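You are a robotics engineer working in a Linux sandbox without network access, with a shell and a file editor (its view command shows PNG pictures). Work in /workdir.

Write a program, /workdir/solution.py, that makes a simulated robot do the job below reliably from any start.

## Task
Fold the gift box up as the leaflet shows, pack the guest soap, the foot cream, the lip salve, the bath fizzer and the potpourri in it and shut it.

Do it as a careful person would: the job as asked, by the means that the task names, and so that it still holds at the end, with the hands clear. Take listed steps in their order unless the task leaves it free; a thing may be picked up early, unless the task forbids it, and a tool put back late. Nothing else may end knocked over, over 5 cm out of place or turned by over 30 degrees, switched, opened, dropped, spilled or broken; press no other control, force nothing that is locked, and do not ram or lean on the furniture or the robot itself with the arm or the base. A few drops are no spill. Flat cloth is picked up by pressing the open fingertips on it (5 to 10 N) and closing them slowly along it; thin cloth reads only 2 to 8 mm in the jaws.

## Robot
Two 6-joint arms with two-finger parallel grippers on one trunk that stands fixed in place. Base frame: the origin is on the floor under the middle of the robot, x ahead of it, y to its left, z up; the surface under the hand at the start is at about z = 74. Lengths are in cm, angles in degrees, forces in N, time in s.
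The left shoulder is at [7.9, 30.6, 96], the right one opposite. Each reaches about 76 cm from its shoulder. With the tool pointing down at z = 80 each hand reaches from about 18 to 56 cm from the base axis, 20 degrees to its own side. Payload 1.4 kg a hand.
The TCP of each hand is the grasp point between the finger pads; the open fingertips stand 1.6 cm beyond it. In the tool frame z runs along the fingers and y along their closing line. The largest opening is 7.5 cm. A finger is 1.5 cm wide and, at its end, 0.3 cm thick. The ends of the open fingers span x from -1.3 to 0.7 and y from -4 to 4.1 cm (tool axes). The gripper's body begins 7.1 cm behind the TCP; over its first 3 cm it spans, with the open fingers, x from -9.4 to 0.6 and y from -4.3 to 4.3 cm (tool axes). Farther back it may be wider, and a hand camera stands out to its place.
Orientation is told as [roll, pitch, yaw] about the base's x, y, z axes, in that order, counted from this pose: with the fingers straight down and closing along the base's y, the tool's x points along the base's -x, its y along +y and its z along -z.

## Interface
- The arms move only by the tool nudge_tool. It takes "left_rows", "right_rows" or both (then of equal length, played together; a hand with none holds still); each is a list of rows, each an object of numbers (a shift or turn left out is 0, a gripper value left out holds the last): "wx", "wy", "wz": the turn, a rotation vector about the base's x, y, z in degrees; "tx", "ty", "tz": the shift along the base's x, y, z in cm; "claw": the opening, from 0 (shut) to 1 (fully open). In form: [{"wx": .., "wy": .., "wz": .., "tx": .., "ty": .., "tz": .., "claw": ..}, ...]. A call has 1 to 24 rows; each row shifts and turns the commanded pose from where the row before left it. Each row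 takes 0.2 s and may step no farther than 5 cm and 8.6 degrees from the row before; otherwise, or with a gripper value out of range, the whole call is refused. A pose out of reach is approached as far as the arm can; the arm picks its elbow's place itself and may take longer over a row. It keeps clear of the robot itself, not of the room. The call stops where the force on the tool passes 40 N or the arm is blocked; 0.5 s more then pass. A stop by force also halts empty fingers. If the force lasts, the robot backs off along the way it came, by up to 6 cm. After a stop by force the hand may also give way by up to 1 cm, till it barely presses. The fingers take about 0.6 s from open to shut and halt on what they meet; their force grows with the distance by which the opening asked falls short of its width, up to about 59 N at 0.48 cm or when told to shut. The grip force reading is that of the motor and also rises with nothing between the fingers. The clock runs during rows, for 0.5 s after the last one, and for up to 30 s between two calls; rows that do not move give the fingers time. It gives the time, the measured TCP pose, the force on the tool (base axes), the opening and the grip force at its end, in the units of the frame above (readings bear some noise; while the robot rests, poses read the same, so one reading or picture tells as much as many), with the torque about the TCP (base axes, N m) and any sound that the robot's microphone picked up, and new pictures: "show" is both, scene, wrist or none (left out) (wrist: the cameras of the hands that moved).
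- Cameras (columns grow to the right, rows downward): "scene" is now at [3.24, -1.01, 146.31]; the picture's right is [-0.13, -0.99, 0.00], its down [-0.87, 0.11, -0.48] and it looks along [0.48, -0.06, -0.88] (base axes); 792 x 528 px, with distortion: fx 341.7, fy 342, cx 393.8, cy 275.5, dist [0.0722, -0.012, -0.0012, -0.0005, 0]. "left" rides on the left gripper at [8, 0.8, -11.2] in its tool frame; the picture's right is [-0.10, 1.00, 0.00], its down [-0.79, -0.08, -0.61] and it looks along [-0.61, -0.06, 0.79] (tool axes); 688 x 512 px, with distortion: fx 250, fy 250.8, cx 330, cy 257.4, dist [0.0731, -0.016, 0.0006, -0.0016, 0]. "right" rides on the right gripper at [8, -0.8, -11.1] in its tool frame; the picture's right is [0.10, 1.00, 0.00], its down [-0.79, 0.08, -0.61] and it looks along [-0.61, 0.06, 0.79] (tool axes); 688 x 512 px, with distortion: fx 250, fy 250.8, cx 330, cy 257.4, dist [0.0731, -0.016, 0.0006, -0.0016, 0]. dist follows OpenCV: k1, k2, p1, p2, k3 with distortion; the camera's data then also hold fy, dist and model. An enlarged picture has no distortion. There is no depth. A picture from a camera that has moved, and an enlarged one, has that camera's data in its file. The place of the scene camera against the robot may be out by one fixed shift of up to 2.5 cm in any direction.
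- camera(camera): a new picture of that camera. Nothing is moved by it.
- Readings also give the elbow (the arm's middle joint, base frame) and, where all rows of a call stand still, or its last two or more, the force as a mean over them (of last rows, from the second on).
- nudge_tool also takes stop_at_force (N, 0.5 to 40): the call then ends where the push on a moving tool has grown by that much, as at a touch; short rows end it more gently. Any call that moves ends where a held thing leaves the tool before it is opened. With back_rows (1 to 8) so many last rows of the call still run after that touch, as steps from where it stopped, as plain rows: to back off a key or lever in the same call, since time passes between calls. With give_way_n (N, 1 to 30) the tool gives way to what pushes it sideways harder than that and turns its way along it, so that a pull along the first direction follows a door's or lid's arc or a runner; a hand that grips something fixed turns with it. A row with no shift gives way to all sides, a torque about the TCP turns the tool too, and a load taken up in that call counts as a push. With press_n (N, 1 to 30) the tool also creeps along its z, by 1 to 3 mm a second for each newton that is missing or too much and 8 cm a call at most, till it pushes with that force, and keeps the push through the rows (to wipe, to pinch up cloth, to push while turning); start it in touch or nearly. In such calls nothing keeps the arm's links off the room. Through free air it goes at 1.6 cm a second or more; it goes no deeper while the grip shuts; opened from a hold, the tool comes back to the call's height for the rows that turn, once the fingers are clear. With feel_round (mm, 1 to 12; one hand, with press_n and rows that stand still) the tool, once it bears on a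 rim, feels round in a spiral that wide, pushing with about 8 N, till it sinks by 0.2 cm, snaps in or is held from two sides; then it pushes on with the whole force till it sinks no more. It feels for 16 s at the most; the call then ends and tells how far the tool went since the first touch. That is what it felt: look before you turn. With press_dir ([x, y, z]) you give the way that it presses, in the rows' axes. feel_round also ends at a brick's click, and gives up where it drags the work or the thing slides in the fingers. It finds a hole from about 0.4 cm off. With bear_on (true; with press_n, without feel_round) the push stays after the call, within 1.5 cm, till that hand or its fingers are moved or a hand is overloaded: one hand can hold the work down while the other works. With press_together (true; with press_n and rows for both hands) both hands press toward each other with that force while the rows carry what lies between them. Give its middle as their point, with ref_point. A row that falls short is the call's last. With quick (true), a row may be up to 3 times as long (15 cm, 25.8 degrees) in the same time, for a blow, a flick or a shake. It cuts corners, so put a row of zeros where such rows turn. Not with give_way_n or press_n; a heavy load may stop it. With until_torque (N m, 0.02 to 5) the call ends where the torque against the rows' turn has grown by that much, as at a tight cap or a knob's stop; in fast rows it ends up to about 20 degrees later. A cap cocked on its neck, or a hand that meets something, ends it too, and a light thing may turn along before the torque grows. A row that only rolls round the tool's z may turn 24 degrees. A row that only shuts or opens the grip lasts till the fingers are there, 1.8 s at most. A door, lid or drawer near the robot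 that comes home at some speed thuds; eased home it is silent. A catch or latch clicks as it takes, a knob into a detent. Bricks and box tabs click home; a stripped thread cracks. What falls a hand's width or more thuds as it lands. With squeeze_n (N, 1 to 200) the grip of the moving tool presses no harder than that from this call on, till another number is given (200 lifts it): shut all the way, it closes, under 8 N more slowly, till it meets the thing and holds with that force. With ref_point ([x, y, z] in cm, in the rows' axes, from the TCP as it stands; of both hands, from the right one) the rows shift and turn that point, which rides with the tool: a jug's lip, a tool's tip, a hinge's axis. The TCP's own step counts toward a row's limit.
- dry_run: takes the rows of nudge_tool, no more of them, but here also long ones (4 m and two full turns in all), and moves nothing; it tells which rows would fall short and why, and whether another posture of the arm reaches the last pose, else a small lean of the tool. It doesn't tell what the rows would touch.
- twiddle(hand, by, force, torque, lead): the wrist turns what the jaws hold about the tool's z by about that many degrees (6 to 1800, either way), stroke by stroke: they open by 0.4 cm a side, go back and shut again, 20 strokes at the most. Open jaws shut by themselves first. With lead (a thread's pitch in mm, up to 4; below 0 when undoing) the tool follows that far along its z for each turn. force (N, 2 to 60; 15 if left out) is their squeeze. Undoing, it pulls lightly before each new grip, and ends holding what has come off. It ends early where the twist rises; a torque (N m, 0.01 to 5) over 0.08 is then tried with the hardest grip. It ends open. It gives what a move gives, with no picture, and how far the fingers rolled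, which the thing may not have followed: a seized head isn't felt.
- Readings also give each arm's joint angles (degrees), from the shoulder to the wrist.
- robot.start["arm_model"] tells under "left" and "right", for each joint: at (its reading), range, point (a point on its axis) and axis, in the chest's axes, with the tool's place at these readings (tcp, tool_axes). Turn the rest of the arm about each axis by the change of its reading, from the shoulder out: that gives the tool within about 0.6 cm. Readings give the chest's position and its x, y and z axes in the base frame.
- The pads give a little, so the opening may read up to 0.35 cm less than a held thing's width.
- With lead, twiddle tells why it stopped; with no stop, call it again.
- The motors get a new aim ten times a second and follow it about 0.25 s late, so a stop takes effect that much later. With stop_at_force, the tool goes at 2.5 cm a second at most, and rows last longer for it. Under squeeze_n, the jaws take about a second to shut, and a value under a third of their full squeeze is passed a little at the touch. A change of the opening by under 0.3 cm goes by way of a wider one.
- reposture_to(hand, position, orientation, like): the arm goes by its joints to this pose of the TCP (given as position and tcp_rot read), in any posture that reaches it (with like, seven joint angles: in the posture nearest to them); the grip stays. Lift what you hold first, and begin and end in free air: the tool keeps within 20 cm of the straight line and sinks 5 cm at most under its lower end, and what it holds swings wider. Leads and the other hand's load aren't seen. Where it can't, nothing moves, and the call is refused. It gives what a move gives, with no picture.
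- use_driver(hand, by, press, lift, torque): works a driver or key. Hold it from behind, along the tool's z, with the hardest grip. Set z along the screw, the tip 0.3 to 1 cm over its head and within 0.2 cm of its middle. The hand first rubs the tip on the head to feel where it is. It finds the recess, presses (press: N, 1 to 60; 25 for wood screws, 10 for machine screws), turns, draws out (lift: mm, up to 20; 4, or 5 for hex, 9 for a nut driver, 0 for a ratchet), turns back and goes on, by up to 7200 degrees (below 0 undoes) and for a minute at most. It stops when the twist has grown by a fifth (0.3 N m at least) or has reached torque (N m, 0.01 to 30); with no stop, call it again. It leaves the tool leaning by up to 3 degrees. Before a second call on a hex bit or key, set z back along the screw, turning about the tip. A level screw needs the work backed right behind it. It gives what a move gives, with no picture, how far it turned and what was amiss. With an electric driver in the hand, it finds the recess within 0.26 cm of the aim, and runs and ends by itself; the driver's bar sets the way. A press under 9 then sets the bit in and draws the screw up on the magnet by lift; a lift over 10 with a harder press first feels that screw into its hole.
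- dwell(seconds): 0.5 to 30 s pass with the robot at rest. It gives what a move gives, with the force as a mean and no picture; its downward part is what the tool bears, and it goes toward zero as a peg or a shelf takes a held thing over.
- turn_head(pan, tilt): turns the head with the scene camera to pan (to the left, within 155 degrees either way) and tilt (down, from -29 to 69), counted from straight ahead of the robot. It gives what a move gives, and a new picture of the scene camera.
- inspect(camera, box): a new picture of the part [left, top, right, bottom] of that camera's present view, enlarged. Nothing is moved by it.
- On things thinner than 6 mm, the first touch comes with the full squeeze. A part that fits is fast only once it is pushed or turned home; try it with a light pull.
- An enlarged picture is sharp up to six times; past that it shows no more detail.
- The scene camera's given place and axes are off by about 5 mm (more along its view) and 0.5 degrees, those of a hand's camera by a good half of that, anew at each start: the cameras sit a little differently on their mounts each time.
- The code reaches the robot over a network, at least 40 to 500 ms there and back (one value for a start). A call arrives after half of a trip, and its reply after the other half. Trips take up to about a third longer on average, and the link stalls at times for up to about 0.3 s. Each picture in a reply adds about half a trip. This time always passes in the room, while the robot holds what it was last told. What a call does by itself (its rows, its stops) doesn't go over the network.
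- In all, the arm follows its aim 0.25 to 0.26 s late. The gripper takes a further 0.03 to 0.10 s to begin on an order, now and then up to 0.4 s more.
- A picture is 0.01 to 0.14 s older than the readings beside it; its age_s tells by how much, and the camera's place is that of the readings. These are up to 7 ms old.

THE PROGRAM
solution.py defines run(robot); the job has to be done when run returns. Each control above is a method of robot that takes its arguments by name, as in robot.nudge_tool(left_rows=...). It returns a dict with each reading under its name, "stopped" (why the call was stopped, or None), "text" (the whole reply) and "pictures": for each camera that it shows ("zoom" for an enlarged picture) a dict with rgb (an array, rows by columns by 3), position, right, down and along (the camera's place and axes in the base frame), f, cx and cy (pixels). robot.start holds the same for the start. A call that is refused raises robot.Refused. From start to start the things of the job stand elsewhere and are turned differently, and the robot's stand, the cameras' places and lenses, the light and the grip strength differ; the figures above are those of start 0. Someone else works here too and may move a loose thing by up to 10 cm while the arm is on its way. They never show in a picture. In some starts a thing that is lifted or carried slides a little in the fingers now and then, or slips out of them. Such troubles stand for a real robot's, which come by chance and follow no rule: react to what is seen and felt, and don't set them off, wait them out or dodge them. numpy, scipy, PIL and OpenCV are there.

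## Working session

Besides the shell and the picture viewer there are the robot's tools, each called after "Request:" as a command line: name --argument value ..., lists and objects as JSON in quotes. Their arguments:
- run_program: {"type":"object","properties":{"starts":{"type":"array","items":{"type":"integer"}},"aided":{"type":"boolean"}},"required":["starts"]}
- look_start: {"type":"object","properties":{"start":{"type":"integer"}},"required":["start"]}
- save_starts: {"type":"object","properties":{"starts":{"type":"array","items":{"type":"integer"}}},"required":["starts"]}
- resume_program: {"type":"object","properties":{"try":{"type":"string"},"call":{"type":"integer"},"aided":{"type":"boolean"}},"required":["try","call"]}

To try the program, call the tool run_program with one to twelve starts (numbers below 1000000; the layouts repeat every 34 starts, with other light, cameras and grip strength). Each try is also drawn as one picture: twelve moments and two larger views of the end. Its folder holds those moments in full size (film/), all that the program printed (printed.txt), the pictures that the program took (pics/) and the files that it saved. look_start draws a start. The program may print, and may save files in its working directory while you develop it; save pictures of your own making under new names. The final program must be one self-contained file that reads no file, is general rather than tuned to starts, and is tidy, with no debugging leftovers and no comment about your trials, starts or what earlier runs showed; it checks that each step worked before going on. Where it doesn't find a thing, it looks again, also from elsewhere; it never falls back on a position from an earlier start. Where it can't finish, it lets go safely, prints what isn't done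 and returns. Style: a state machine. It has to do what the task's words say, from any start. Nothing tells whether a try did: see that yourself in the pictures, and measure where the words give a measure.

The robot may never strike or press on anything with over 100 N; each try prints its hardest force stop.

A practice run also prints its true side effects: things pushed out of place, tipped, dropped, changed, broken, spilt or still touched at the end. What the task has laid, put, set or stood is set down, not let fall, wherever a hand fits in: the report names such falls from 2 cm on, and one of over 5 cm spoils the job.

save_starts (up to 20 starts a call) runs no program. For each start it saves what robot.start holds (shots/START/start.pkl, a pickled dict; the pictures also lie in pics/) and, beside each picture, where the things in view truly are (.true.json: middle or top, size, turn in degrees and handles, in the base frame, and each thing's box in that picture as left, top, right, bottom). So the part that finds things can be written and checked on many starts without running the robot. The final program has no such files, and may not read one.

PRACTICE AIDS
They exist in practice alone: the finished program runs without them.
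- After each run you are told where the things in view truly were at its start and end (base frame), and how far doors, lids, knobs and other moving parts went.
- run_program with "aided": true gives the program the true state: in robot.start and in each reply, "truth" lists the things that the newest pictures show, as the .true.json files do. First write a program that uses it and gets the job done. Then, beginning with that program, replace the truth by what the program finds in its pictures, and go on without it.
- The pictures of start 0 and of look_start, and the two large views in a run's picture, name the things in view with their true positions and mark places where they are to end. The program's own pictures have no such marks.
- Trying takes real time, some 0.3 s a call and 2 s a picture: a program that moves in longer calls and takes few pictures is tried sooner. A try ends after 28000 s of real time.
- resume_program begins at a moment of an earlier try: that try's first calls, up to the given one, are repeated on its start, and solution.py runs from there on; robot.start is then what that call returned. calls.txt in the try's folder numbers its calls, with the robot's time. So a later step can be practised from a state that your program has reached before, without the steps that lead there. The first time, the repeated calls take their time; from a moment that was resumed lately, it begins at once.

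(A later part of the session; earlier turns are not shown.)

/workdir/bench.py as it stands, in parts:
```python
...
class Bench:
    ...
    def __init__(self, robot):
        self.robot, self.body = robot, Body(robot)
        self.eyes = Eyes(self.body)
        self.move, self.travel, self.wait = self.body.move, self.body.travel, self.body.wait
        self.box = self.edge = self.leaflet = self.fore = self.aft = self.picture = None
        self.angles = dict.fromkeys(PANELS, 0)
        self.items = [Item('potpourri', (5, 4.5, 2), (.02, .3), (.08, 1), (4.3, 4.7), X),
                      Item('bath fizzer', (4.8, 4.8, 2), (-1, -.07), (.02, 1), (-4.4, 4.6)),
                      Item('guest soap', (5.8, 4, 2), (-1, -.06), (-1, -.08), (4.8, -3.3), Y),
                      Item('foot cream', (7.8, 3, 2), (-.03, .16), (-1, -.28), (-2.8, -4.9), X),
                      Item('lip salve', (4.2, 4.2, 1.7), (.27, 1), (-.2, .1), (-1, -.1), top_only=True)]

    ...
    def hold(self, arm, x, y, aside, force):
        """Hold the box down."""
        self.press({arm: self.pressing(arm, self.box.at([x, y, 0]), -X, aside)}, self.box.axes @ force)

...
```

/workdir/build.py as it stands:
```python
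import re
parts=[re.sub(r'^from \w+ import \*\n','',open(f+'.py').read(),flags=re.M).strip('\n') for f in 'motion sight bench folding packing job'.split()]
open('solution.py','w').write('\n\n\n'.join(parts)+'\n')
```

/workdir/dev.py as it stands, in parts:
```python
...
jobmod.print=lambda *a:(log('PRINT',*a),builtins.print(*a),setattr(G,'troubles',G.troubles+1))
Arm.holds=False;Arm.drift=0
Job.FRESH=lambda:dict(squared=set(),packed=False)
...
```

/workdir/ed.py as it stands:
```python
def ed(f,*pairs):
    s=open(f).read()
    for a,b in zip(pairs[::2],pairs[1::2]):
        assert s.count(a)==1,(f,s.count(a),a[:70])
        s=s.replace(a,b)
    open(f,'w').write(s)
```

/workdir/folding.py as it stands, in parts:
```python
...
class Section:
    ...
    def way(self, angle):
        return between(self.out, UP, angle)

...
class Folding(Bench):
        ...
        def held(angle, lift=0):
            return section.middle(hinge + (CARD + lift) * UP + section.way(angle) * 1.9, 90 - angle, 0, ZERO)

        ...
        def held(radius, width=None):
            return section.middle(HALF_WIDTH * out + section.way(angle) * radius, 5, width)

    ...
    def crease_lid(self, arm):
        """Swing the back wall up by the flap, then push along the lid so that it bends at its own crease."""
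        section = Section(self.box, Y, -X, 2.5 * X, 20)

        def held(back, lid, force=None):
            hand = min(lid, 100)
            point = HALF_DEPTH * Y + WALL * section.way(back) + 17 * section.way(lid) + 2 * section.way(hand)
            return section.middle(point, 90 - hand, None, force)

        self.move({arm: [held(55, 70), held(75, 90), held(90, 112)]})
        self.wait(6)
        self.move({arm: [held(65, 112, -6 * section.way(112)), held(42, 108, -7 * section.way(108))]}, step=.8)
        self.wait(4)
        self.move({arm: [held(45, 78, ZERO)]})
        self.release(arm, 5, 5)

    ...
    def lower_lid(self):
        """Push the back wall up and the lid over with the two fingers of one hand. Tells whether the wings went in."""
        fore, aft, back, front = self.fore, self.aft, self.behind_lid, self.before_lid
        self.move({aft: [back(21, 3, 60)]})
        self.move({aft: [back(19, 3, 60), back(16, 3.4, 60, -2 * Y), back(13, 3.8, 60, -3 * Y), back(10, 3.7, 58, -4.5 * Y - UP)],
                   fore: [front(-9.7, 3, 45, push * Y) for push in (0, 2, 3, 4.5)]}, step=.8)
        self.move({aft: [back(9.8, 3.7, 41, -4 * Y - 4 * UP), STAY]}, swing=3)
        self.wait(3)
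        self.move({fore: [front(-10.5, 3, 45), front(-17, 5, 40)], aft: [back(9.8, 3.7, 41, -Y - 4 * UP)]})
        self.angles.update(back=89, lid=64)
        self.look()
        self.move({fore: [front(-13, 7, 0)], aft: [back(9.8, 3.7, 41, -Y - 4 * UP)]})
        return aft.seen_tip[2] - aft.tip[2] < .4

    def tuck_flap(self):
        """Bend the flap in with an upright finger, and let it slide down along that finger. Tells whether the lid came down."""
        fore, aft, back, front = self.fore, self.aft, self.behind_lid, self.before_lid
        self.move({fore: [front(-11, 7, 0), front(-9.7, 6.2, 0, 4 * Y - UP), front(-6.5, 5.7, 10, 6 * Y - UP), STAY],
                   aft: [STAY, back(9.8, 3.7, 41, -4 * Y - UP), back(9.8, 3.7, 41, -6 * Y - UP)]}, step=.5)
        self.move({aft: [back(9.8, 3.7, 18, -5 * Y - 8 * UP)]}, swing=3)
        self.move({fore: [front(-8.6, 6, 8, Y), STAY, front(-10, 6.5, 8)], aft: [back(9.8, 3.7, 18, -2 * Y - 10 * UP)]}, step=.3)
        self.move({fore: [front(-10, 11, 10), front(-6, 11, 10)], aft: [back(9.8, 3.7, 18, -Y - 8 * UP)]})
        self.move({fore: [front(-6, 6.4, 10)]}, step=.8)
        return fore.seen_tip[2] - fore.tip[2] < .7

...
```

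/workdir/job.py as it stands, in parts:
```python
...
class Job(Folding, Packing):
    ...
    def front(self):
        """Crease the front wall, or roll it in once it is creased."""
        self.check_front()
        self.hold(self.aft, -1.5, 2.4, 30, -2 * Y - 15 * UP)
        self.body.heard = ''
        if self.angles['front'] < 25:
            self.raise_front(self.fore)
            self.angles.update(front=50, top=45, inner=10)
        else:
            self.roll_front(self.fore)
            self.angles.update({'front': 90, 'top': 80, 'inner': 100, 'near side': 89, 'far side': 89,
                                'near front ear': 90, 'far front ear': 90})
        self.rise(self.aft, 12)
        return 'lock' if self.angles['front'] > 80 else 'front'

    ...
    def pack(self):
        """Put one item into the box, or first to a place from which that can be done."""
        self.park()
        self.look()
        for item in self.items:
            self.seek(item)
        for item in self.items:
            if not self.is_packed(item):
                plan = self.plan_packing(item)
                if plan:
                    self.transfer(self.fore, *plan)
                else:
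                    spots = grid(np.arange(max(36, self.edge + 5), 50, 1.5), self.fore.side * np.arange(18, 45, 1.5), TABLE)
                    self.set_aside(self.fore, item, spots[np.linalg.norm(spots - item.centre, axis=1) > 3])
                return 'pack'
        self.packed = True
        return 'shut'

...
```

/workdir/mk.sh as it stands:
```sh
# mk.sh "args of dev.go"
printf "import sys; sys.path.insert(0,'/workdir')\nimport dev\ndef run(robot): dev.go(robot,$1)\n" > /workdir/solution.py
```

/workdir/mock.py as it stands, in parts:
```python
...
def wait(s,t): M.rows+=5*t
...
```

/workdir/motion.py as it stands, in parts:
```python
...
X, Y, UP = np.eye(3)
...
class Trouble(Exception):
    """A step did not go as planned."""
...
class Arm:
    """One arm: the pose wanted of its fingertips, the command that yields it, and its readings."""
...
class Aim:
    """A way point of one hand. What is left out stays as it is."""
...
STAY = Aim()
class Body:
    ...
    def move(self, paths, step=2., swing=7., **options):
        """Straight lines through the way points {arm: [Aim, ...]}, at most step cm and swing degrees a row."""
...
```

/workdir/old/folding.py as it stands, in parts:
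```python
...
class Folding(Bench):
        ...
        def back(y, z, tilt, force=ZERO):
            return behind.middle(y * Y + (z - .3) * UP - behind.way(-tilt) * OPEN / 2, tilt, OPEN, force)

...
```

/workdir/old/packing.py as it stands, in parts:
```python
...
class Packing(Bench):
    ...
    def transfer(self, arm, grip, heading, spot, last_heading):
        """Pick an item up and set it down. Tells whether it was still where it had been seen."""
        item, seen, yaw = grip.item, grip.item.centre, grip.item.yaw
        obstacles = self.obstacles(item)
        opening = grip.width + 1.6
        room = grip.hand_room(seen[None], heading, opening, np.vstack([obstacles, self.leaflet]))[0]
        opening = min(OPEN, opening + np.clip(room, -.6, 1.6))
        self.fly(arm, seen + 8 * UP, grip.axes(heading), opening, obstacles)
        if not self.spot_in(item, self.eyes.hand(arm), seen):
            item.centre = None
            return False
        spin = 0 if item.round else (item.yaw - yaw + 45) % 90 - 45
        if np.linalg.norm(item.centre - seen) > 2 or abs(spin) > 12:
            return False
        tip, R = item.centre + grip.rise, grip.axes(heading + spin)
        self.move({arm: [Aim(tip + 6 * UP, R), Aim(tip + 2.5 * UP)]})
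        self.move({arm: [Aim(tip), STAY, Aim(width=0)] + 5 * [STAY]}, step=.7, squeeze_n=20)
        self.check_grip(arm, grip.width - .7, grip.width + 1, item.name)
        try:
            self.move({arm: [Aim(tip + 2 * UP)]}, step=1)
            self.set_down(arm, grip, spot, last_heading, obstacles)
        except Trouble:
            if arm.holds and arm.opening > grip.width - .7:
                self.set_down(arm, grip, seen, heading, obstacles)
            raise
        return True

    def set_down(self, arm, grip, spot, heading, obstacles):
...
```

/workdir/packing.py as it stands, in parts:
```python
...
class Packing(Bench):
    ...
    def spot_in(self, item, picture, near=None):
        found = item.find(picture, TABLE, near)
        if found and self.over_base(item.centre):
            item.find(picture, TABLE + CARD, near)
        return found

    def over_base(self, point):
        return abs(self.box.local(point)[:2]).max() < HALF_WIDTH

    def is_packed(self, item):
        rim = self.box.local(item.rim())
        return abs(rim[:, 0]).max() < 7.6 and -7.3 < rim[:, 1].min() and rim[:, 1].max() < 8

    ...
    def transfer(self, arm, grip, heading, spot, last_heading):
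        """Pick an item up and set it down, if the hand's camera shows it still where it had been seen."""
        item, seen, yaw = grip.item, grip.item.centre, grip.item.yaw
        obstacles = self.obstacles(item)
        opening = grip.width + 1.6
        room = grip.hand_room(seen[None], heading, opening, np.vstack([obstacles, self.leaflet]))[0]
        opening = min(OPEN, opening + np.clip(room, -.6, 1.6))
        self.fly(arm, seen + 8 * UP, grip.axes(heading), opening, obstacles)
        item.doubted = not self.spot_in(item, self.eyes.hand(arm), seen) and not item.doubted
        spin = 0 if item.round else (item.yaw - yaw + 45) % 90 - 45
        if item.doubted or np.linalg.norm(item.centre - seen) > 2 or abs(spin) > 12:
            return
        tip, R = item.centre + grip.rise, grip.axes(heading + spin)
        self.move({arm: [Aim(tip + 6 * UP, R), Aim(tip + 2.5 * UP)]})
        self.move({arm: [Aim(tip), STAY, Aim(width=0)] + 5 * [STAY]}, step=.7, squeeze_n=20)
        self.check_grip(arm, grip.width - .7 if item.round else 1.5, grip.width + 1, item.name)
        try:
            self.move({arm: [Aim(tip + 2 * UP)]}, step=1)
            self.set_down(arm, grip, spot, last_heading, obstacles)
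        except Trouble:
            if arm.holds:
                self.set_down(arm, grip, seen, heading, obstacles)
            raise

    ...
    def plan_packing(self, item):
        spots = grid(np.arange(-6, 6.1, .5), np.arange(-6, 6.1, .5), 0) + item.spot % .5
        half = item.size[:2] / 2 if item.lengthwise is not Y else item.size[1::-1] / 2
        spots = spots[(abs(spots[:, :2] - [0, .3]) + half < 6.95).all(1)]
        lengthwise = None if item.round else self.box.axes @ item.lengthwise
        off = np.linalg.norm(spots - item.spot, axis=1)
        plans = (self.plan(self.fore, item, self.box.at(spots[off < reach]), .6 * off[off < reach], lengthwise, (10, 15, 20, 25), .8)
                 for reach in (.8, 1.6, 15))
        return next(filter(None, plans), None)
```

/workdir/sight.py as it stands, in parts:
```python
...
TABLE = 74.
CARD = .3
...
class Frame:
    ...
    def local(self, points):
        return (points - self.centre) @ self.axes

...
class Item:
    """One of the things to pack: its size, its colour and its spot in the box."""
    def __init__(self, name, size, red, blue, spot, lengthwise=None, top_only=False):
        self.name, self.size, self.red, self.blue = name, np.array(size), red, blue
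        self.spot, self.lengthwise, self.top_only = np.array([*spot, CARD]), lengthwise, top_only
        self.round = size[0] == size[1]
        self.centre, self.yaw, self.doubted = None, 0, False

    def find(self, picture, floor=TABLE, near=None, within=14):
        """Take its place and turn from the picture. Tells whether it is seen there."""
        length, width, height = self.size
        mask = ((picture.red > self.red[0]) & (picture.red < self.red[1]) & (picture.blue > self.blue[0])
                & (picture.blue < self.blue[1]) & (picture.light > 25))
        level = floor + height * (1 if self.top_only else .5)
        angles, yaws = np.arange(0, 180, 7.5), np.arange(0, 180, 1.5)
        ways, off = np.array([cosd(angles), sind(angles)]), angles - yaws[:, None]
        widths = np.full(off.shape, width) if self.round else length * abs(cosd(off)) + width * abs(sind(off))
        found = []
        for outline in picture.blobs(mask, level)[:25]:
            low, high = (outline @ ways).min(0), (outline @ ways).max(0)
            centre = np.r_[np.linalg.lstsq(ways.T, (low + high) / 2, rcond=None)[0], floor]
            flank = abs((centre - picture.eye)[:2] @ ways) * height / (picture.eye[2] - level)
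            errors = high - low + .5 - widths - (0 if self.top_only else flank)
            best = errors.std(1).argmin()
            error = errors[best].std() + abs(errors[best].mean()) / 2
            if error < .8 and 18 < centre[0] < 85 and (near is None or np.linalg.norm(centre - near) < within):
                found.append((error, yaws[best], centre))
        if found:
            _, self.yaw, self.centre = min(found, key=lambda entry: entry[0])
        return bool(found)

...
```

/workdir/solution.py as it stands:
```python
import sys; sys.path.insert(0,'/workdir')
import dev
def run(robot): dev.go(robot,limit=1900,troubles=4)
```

View /workdir/runs/063_start18/pics/585_zoom.png

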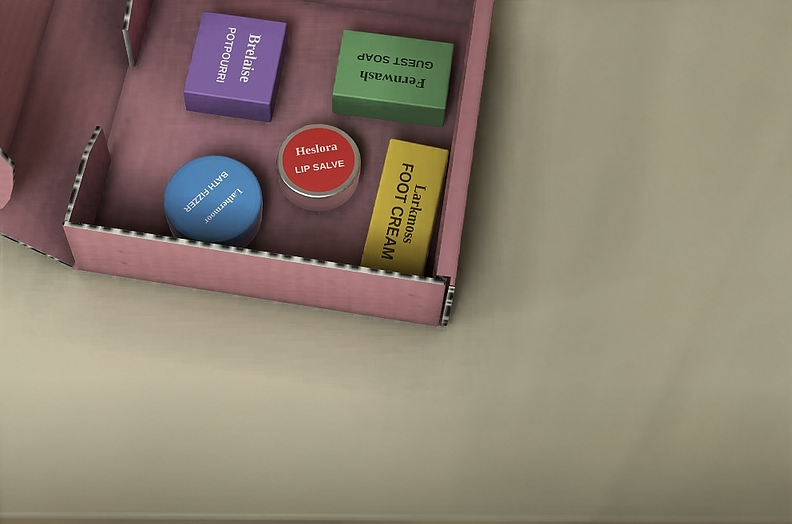

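```bash
cd /workdir
python3 - <<'E'
from ed import ed
ed('folding.py',
"self.move({arm: [held(55, 70), held(75, 90), held(90, 112)]})",
"self.move({arm: [held(55, 70), held(75, 90, 2 * UP), held(90, 112, 3 * section.way(107))]})",
"""        self.move({aft: [back(21, 3, 60)]})
        self.move({aft: [back(19, 3, 60), back(16, 3.4, 60, -2 * Y), back(13, 3.8, 60, -3 * Y), back(10, 3.7, 58, -4.5 * Y - UP)],
                   fore: [front(-9.7, 3, 45, push * Y) for push in (0, 2, 3, 4.5)]}, step=.8)
        self.move({aft: [back(9.8, 3.7, 41, -4 * Y - 4 * UP), STAY]}, swing=3)
        self.wait(3)
""",
"""        self.move({aft: [back(21, 3, 72)]})
        self.move({aft: [back(18, 3, 72), back(15, 3.2, 72, -2 * Y), back(12, 3.7, 72, -4 * Y), back(9.8, 3.7, 62, -5 * Y - UP)],
                   fore: [front(-9.7, 3, 45, push * Y) for push in (0, 2, 4, 5)]}, step=.8)
        self.move({aft: [back(9.8, 3.7, 41, -4.5 * Y - 4 * UP), STAY]}, swing=3)
        self.wait(3)
        if aft.seen_tip[2] - aft.tip[2] > .9:
            return False
""",
"        return aft.seen_tip[2] - aft.tip[2] < .4\n","        return True\n",
"""front(-9.7, 6.2, 0, 4 * Y - UP), front(-6.5, 5.7, 10, 6 * Y - UP), STAY],""",
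"""front(-9.7, 6.4, 0, 4 * Y - UP), front(-6.6, 6.2, 10, 6 * Y - UP), STAY],""",
"self.move({aft: [back(9.8, 3.7, 18, -5 * Y - 8 * UP)]}, swing=3)",
"self.move({fore: [front(-7.3, 5.4, 10, 5 * Y - UP)], aft: [back(9.8, 3.7, 21, -4 * Y - 8 * UP)]}, swing=3)")
ed('job.py',"self.hold(self.aft, -1.5, 2.4, 30,","self.hold(self.aft, -1.5, 1.6, 29,")
ed('bench.py',
"""[Item('potpourri', (5, 4.5, 2), (.02, .3), (.08, 1), (4.3, 4.7), X),""",
"""[Item('lip salve', (4.2, 4.2, 1.7), (.27, 1), (-.2, .1), (-.6, .2), top_only=True),
                      Item('potpourri', (5, 4.5, 2), (.02, .3), (.08, 1), (4.5, 4.9), X),""",
"(-4.4, 4.6))","(-4.2, 4.8))",
"(4.8, -3.3), Y)","(5, -3.3), Y)",
"""(-2.8, -4.9), X),
                      Item('lip salve', (4.2, 4.2, 1.7), (.27, 1), (-.2, .1), (-1, -.1), top_only=True)]""","(-2.2, -4.8), X)]")
ed('packing.py',"spots[:, :2] - [0, .3]) + half","spots[:, :2] - [.2, .4]) + half",
"""        return abs(rim[:, 0]).max() < 7.6 and -7.3 < rim[:, 1].min() and rim[:, 1].max() < 8""",
"""        return abs(rim[:, 0]).max() < 7.9 + item.leeway and abs(rim[:, 1] - .5).max() < 8.2 + item.leeway""",
"""        rim = self.box.local(item.rim())
""","""        \"\"\"Whether it lies in the box, clear of where the wings and the flap come down.\"\"\"
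        rim = self.box.local(item.rim())
""",
"""        found = item.find(picture, TABLE, near)
        if found and self.over_base(item.centre):
            item.find(picture, TABLE + CARD, near)
        return found
""",
"""        \"\"\"Find an item on the table or else in the box, where a wall may hide a part of it.\"\"\"
        return (item.find(picture, TABLE, near) and not self.over_base(item.centre)
                or item.find(picture, TABLE + CARD, self.box.centre, 10, 1.4))
""",
"""        self.move({arm: [Aim(tip + 6 * UP, R), Aim(tip + 2.5 * UP)]})
""","""        self.move({arm: [Aim(tip + 6 * UP, R), Aim(tip + 2.5 * UP)]})
        if arm.seen_tip[2] - arm.tip[2] > 1.2:
            raise Trouble(f'the fingers do not get down to the {item.name}')
""")
ed('sight.py',"near=None, within=14):","near=None, within=14, slack=.8):","if error < .8 and 18","if error < slack and 18",
"self.centre, self.yaw, self.doubted = None, 0, False","self.centre, self.yaw, self.doubted, self.leeway = None, 0, False, 0")
ed('job.py',"""                plan = self.plan_packing(item)
""","""                item.leeway += .2 * self.over_base(item.centre)
                plan = self.plan_packing(item)
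""")
ed('dev.py',"Arm.holds=False;","Item.leeway=0;Arm.holds=False;")
E
python3 mock.py v 0 7 14 18 2>&1 | cut -c1-900
```

```text
0 done t=890 {'hold_for_lid:291 deg': 7, 'turn_flap:253 deg': 5} near_s.catchr:54=5.5body-cam far_si.catchl:54=5.7fore-j5 square.push_overr:101=5.4body-body square.push_overl:104=4.6body-body square.riser:59=4.3body-body front.raise_frontr:139=3.5body-body lid.crease_lidl:210=4.4cam-fore flap.turn_flapl:253=3.4j5-j5
     ourri[28 11]a270l0h287>[30 48]h30 izzer[49 37]a0l0h14>[48 48]h30 ourri[30 48]a270l10h30>[31 -14]h285 izzer[48 48]a0l20h30>[40 -13]h270 salve[58 -39]a0l15h354>[-0.6 0.2]h45 ourri[31 -14]a0l10h15>[4. 4.9]h0 izzer[40 -13]a0l15h90>[-4.2 4.8]h45 soap[37 -39]a0l10h356>[5. -3.3]h90 cream[55 -49]a180l15h38>[-2.2 -4.8]h0
7 done t=914 {} near_s.catchl:54=5.6body-cam far_si.catchr:54=5.7fore-j5 square.risel:59=4.3body-body front.raise_frontl:139=3.5body-body lid.crease_lidr:210=4.4cam-fore flap.turn_flapr:253=3.4j5-j5
     soap[29 -30]a270l0h356>[30 -48]h330 cream[38 -40]a0l0h28>[40 -50]h345 salve[61 -30]a0l20h6>[37 14]h90 soap[30 -48]a180l20h240>[31 19]h60 cream[40 -50]a0l25h345>[43 13]h75 salve[37 14]a0l10h345>[-0.6 0.2]h315 ourri[52 36]a180l10h1>[4. 4.9]h0 izzer[38 38]a0l10h21>[-4.2 4.8]h330 soap[31 19]a90l10h330>[4.5 -3.3]h0 cream[43 13]a180l20h255>[-2.2 -4.8]h0
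14 done t=919 {} 
     izzer[46 41]a0l0h15>[46 48]h30 ourri[66 39]a180l35h354>[42 -18]h345 izzer[46 48]a0l10h30>[34 -13]h255 salve[68 -7]NONE salve[68 -7]NONE salve[68 -7]NONE salve[68 -7]a0l44h24>[50 -26]h15 salve[50 -26]a0l10h0>[-0.6 0.2]h45 ourri[42 -18]a180l10h345>[4. 4.9]h0 izzer[34 -13]a0l15h90>[-4.2 4.8]h45 soap[65 -44]NONE soap[65 -44]NONE soap[65 -44]NONE soap[65 -44]a270l35h327>[50 -32]h0 soap[50 -32]a270l10h0>[4.5 -3.3]h0 cream[50 -44]a180l10h293>[-2.2 -4.8]h0
18 done t=876 {} 
     ourri[27 33]a90l0h88>[44 48]h30 cream[33 -30]a180l0h303>[42 -46]h345 ourri[44 48]a90l10h30>[34 -13]h270 izzer[33 51]a0l25h41>[31 -22]h300 salve[33 -42]a0l10h332>[-0.6 0.2]h45 ourri[34 -13]a180l10h0>[4. 4.9]h0 izzer[31 -22]a0l10h15>[-4.2 4.8]h30 soap[46 -39]a0l10h354>[5. -3.3]h90 cream[42 -46]a180l10h345>[-2.2 -4.8]h0
```

```bash
cd /workdir && python3 - <<'E'
from ed import ed
ed('packing.py',
"""        \"\"\"Find an item on the table or else in the box, where a wall may hide a part of it.\"\"\"
        return (item.find(picture, TABLE, near) and not self.over_base(item.centre)
                or item.find(picture, TABLE + CARD, self.box.centre, 10, 1.4))
""",
"""        \"\"\"Find an item in the box, where a wall may hide a part of it, or on the table.\"\"\"
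        boxed = near is not None and self.over_base(near)
        return boxed and item.find(picture, TABLE + CARD, near, 4, 1.3) or item.find(picture, TABLE, near)
""")
E
python3 build.py && python3 -c "import solution" && wc -l solution.py && cp solution.py old/sol_0640.py; sh mk.sh "limit=1900,troubles=5"
```

```text
1666 solution.py
```

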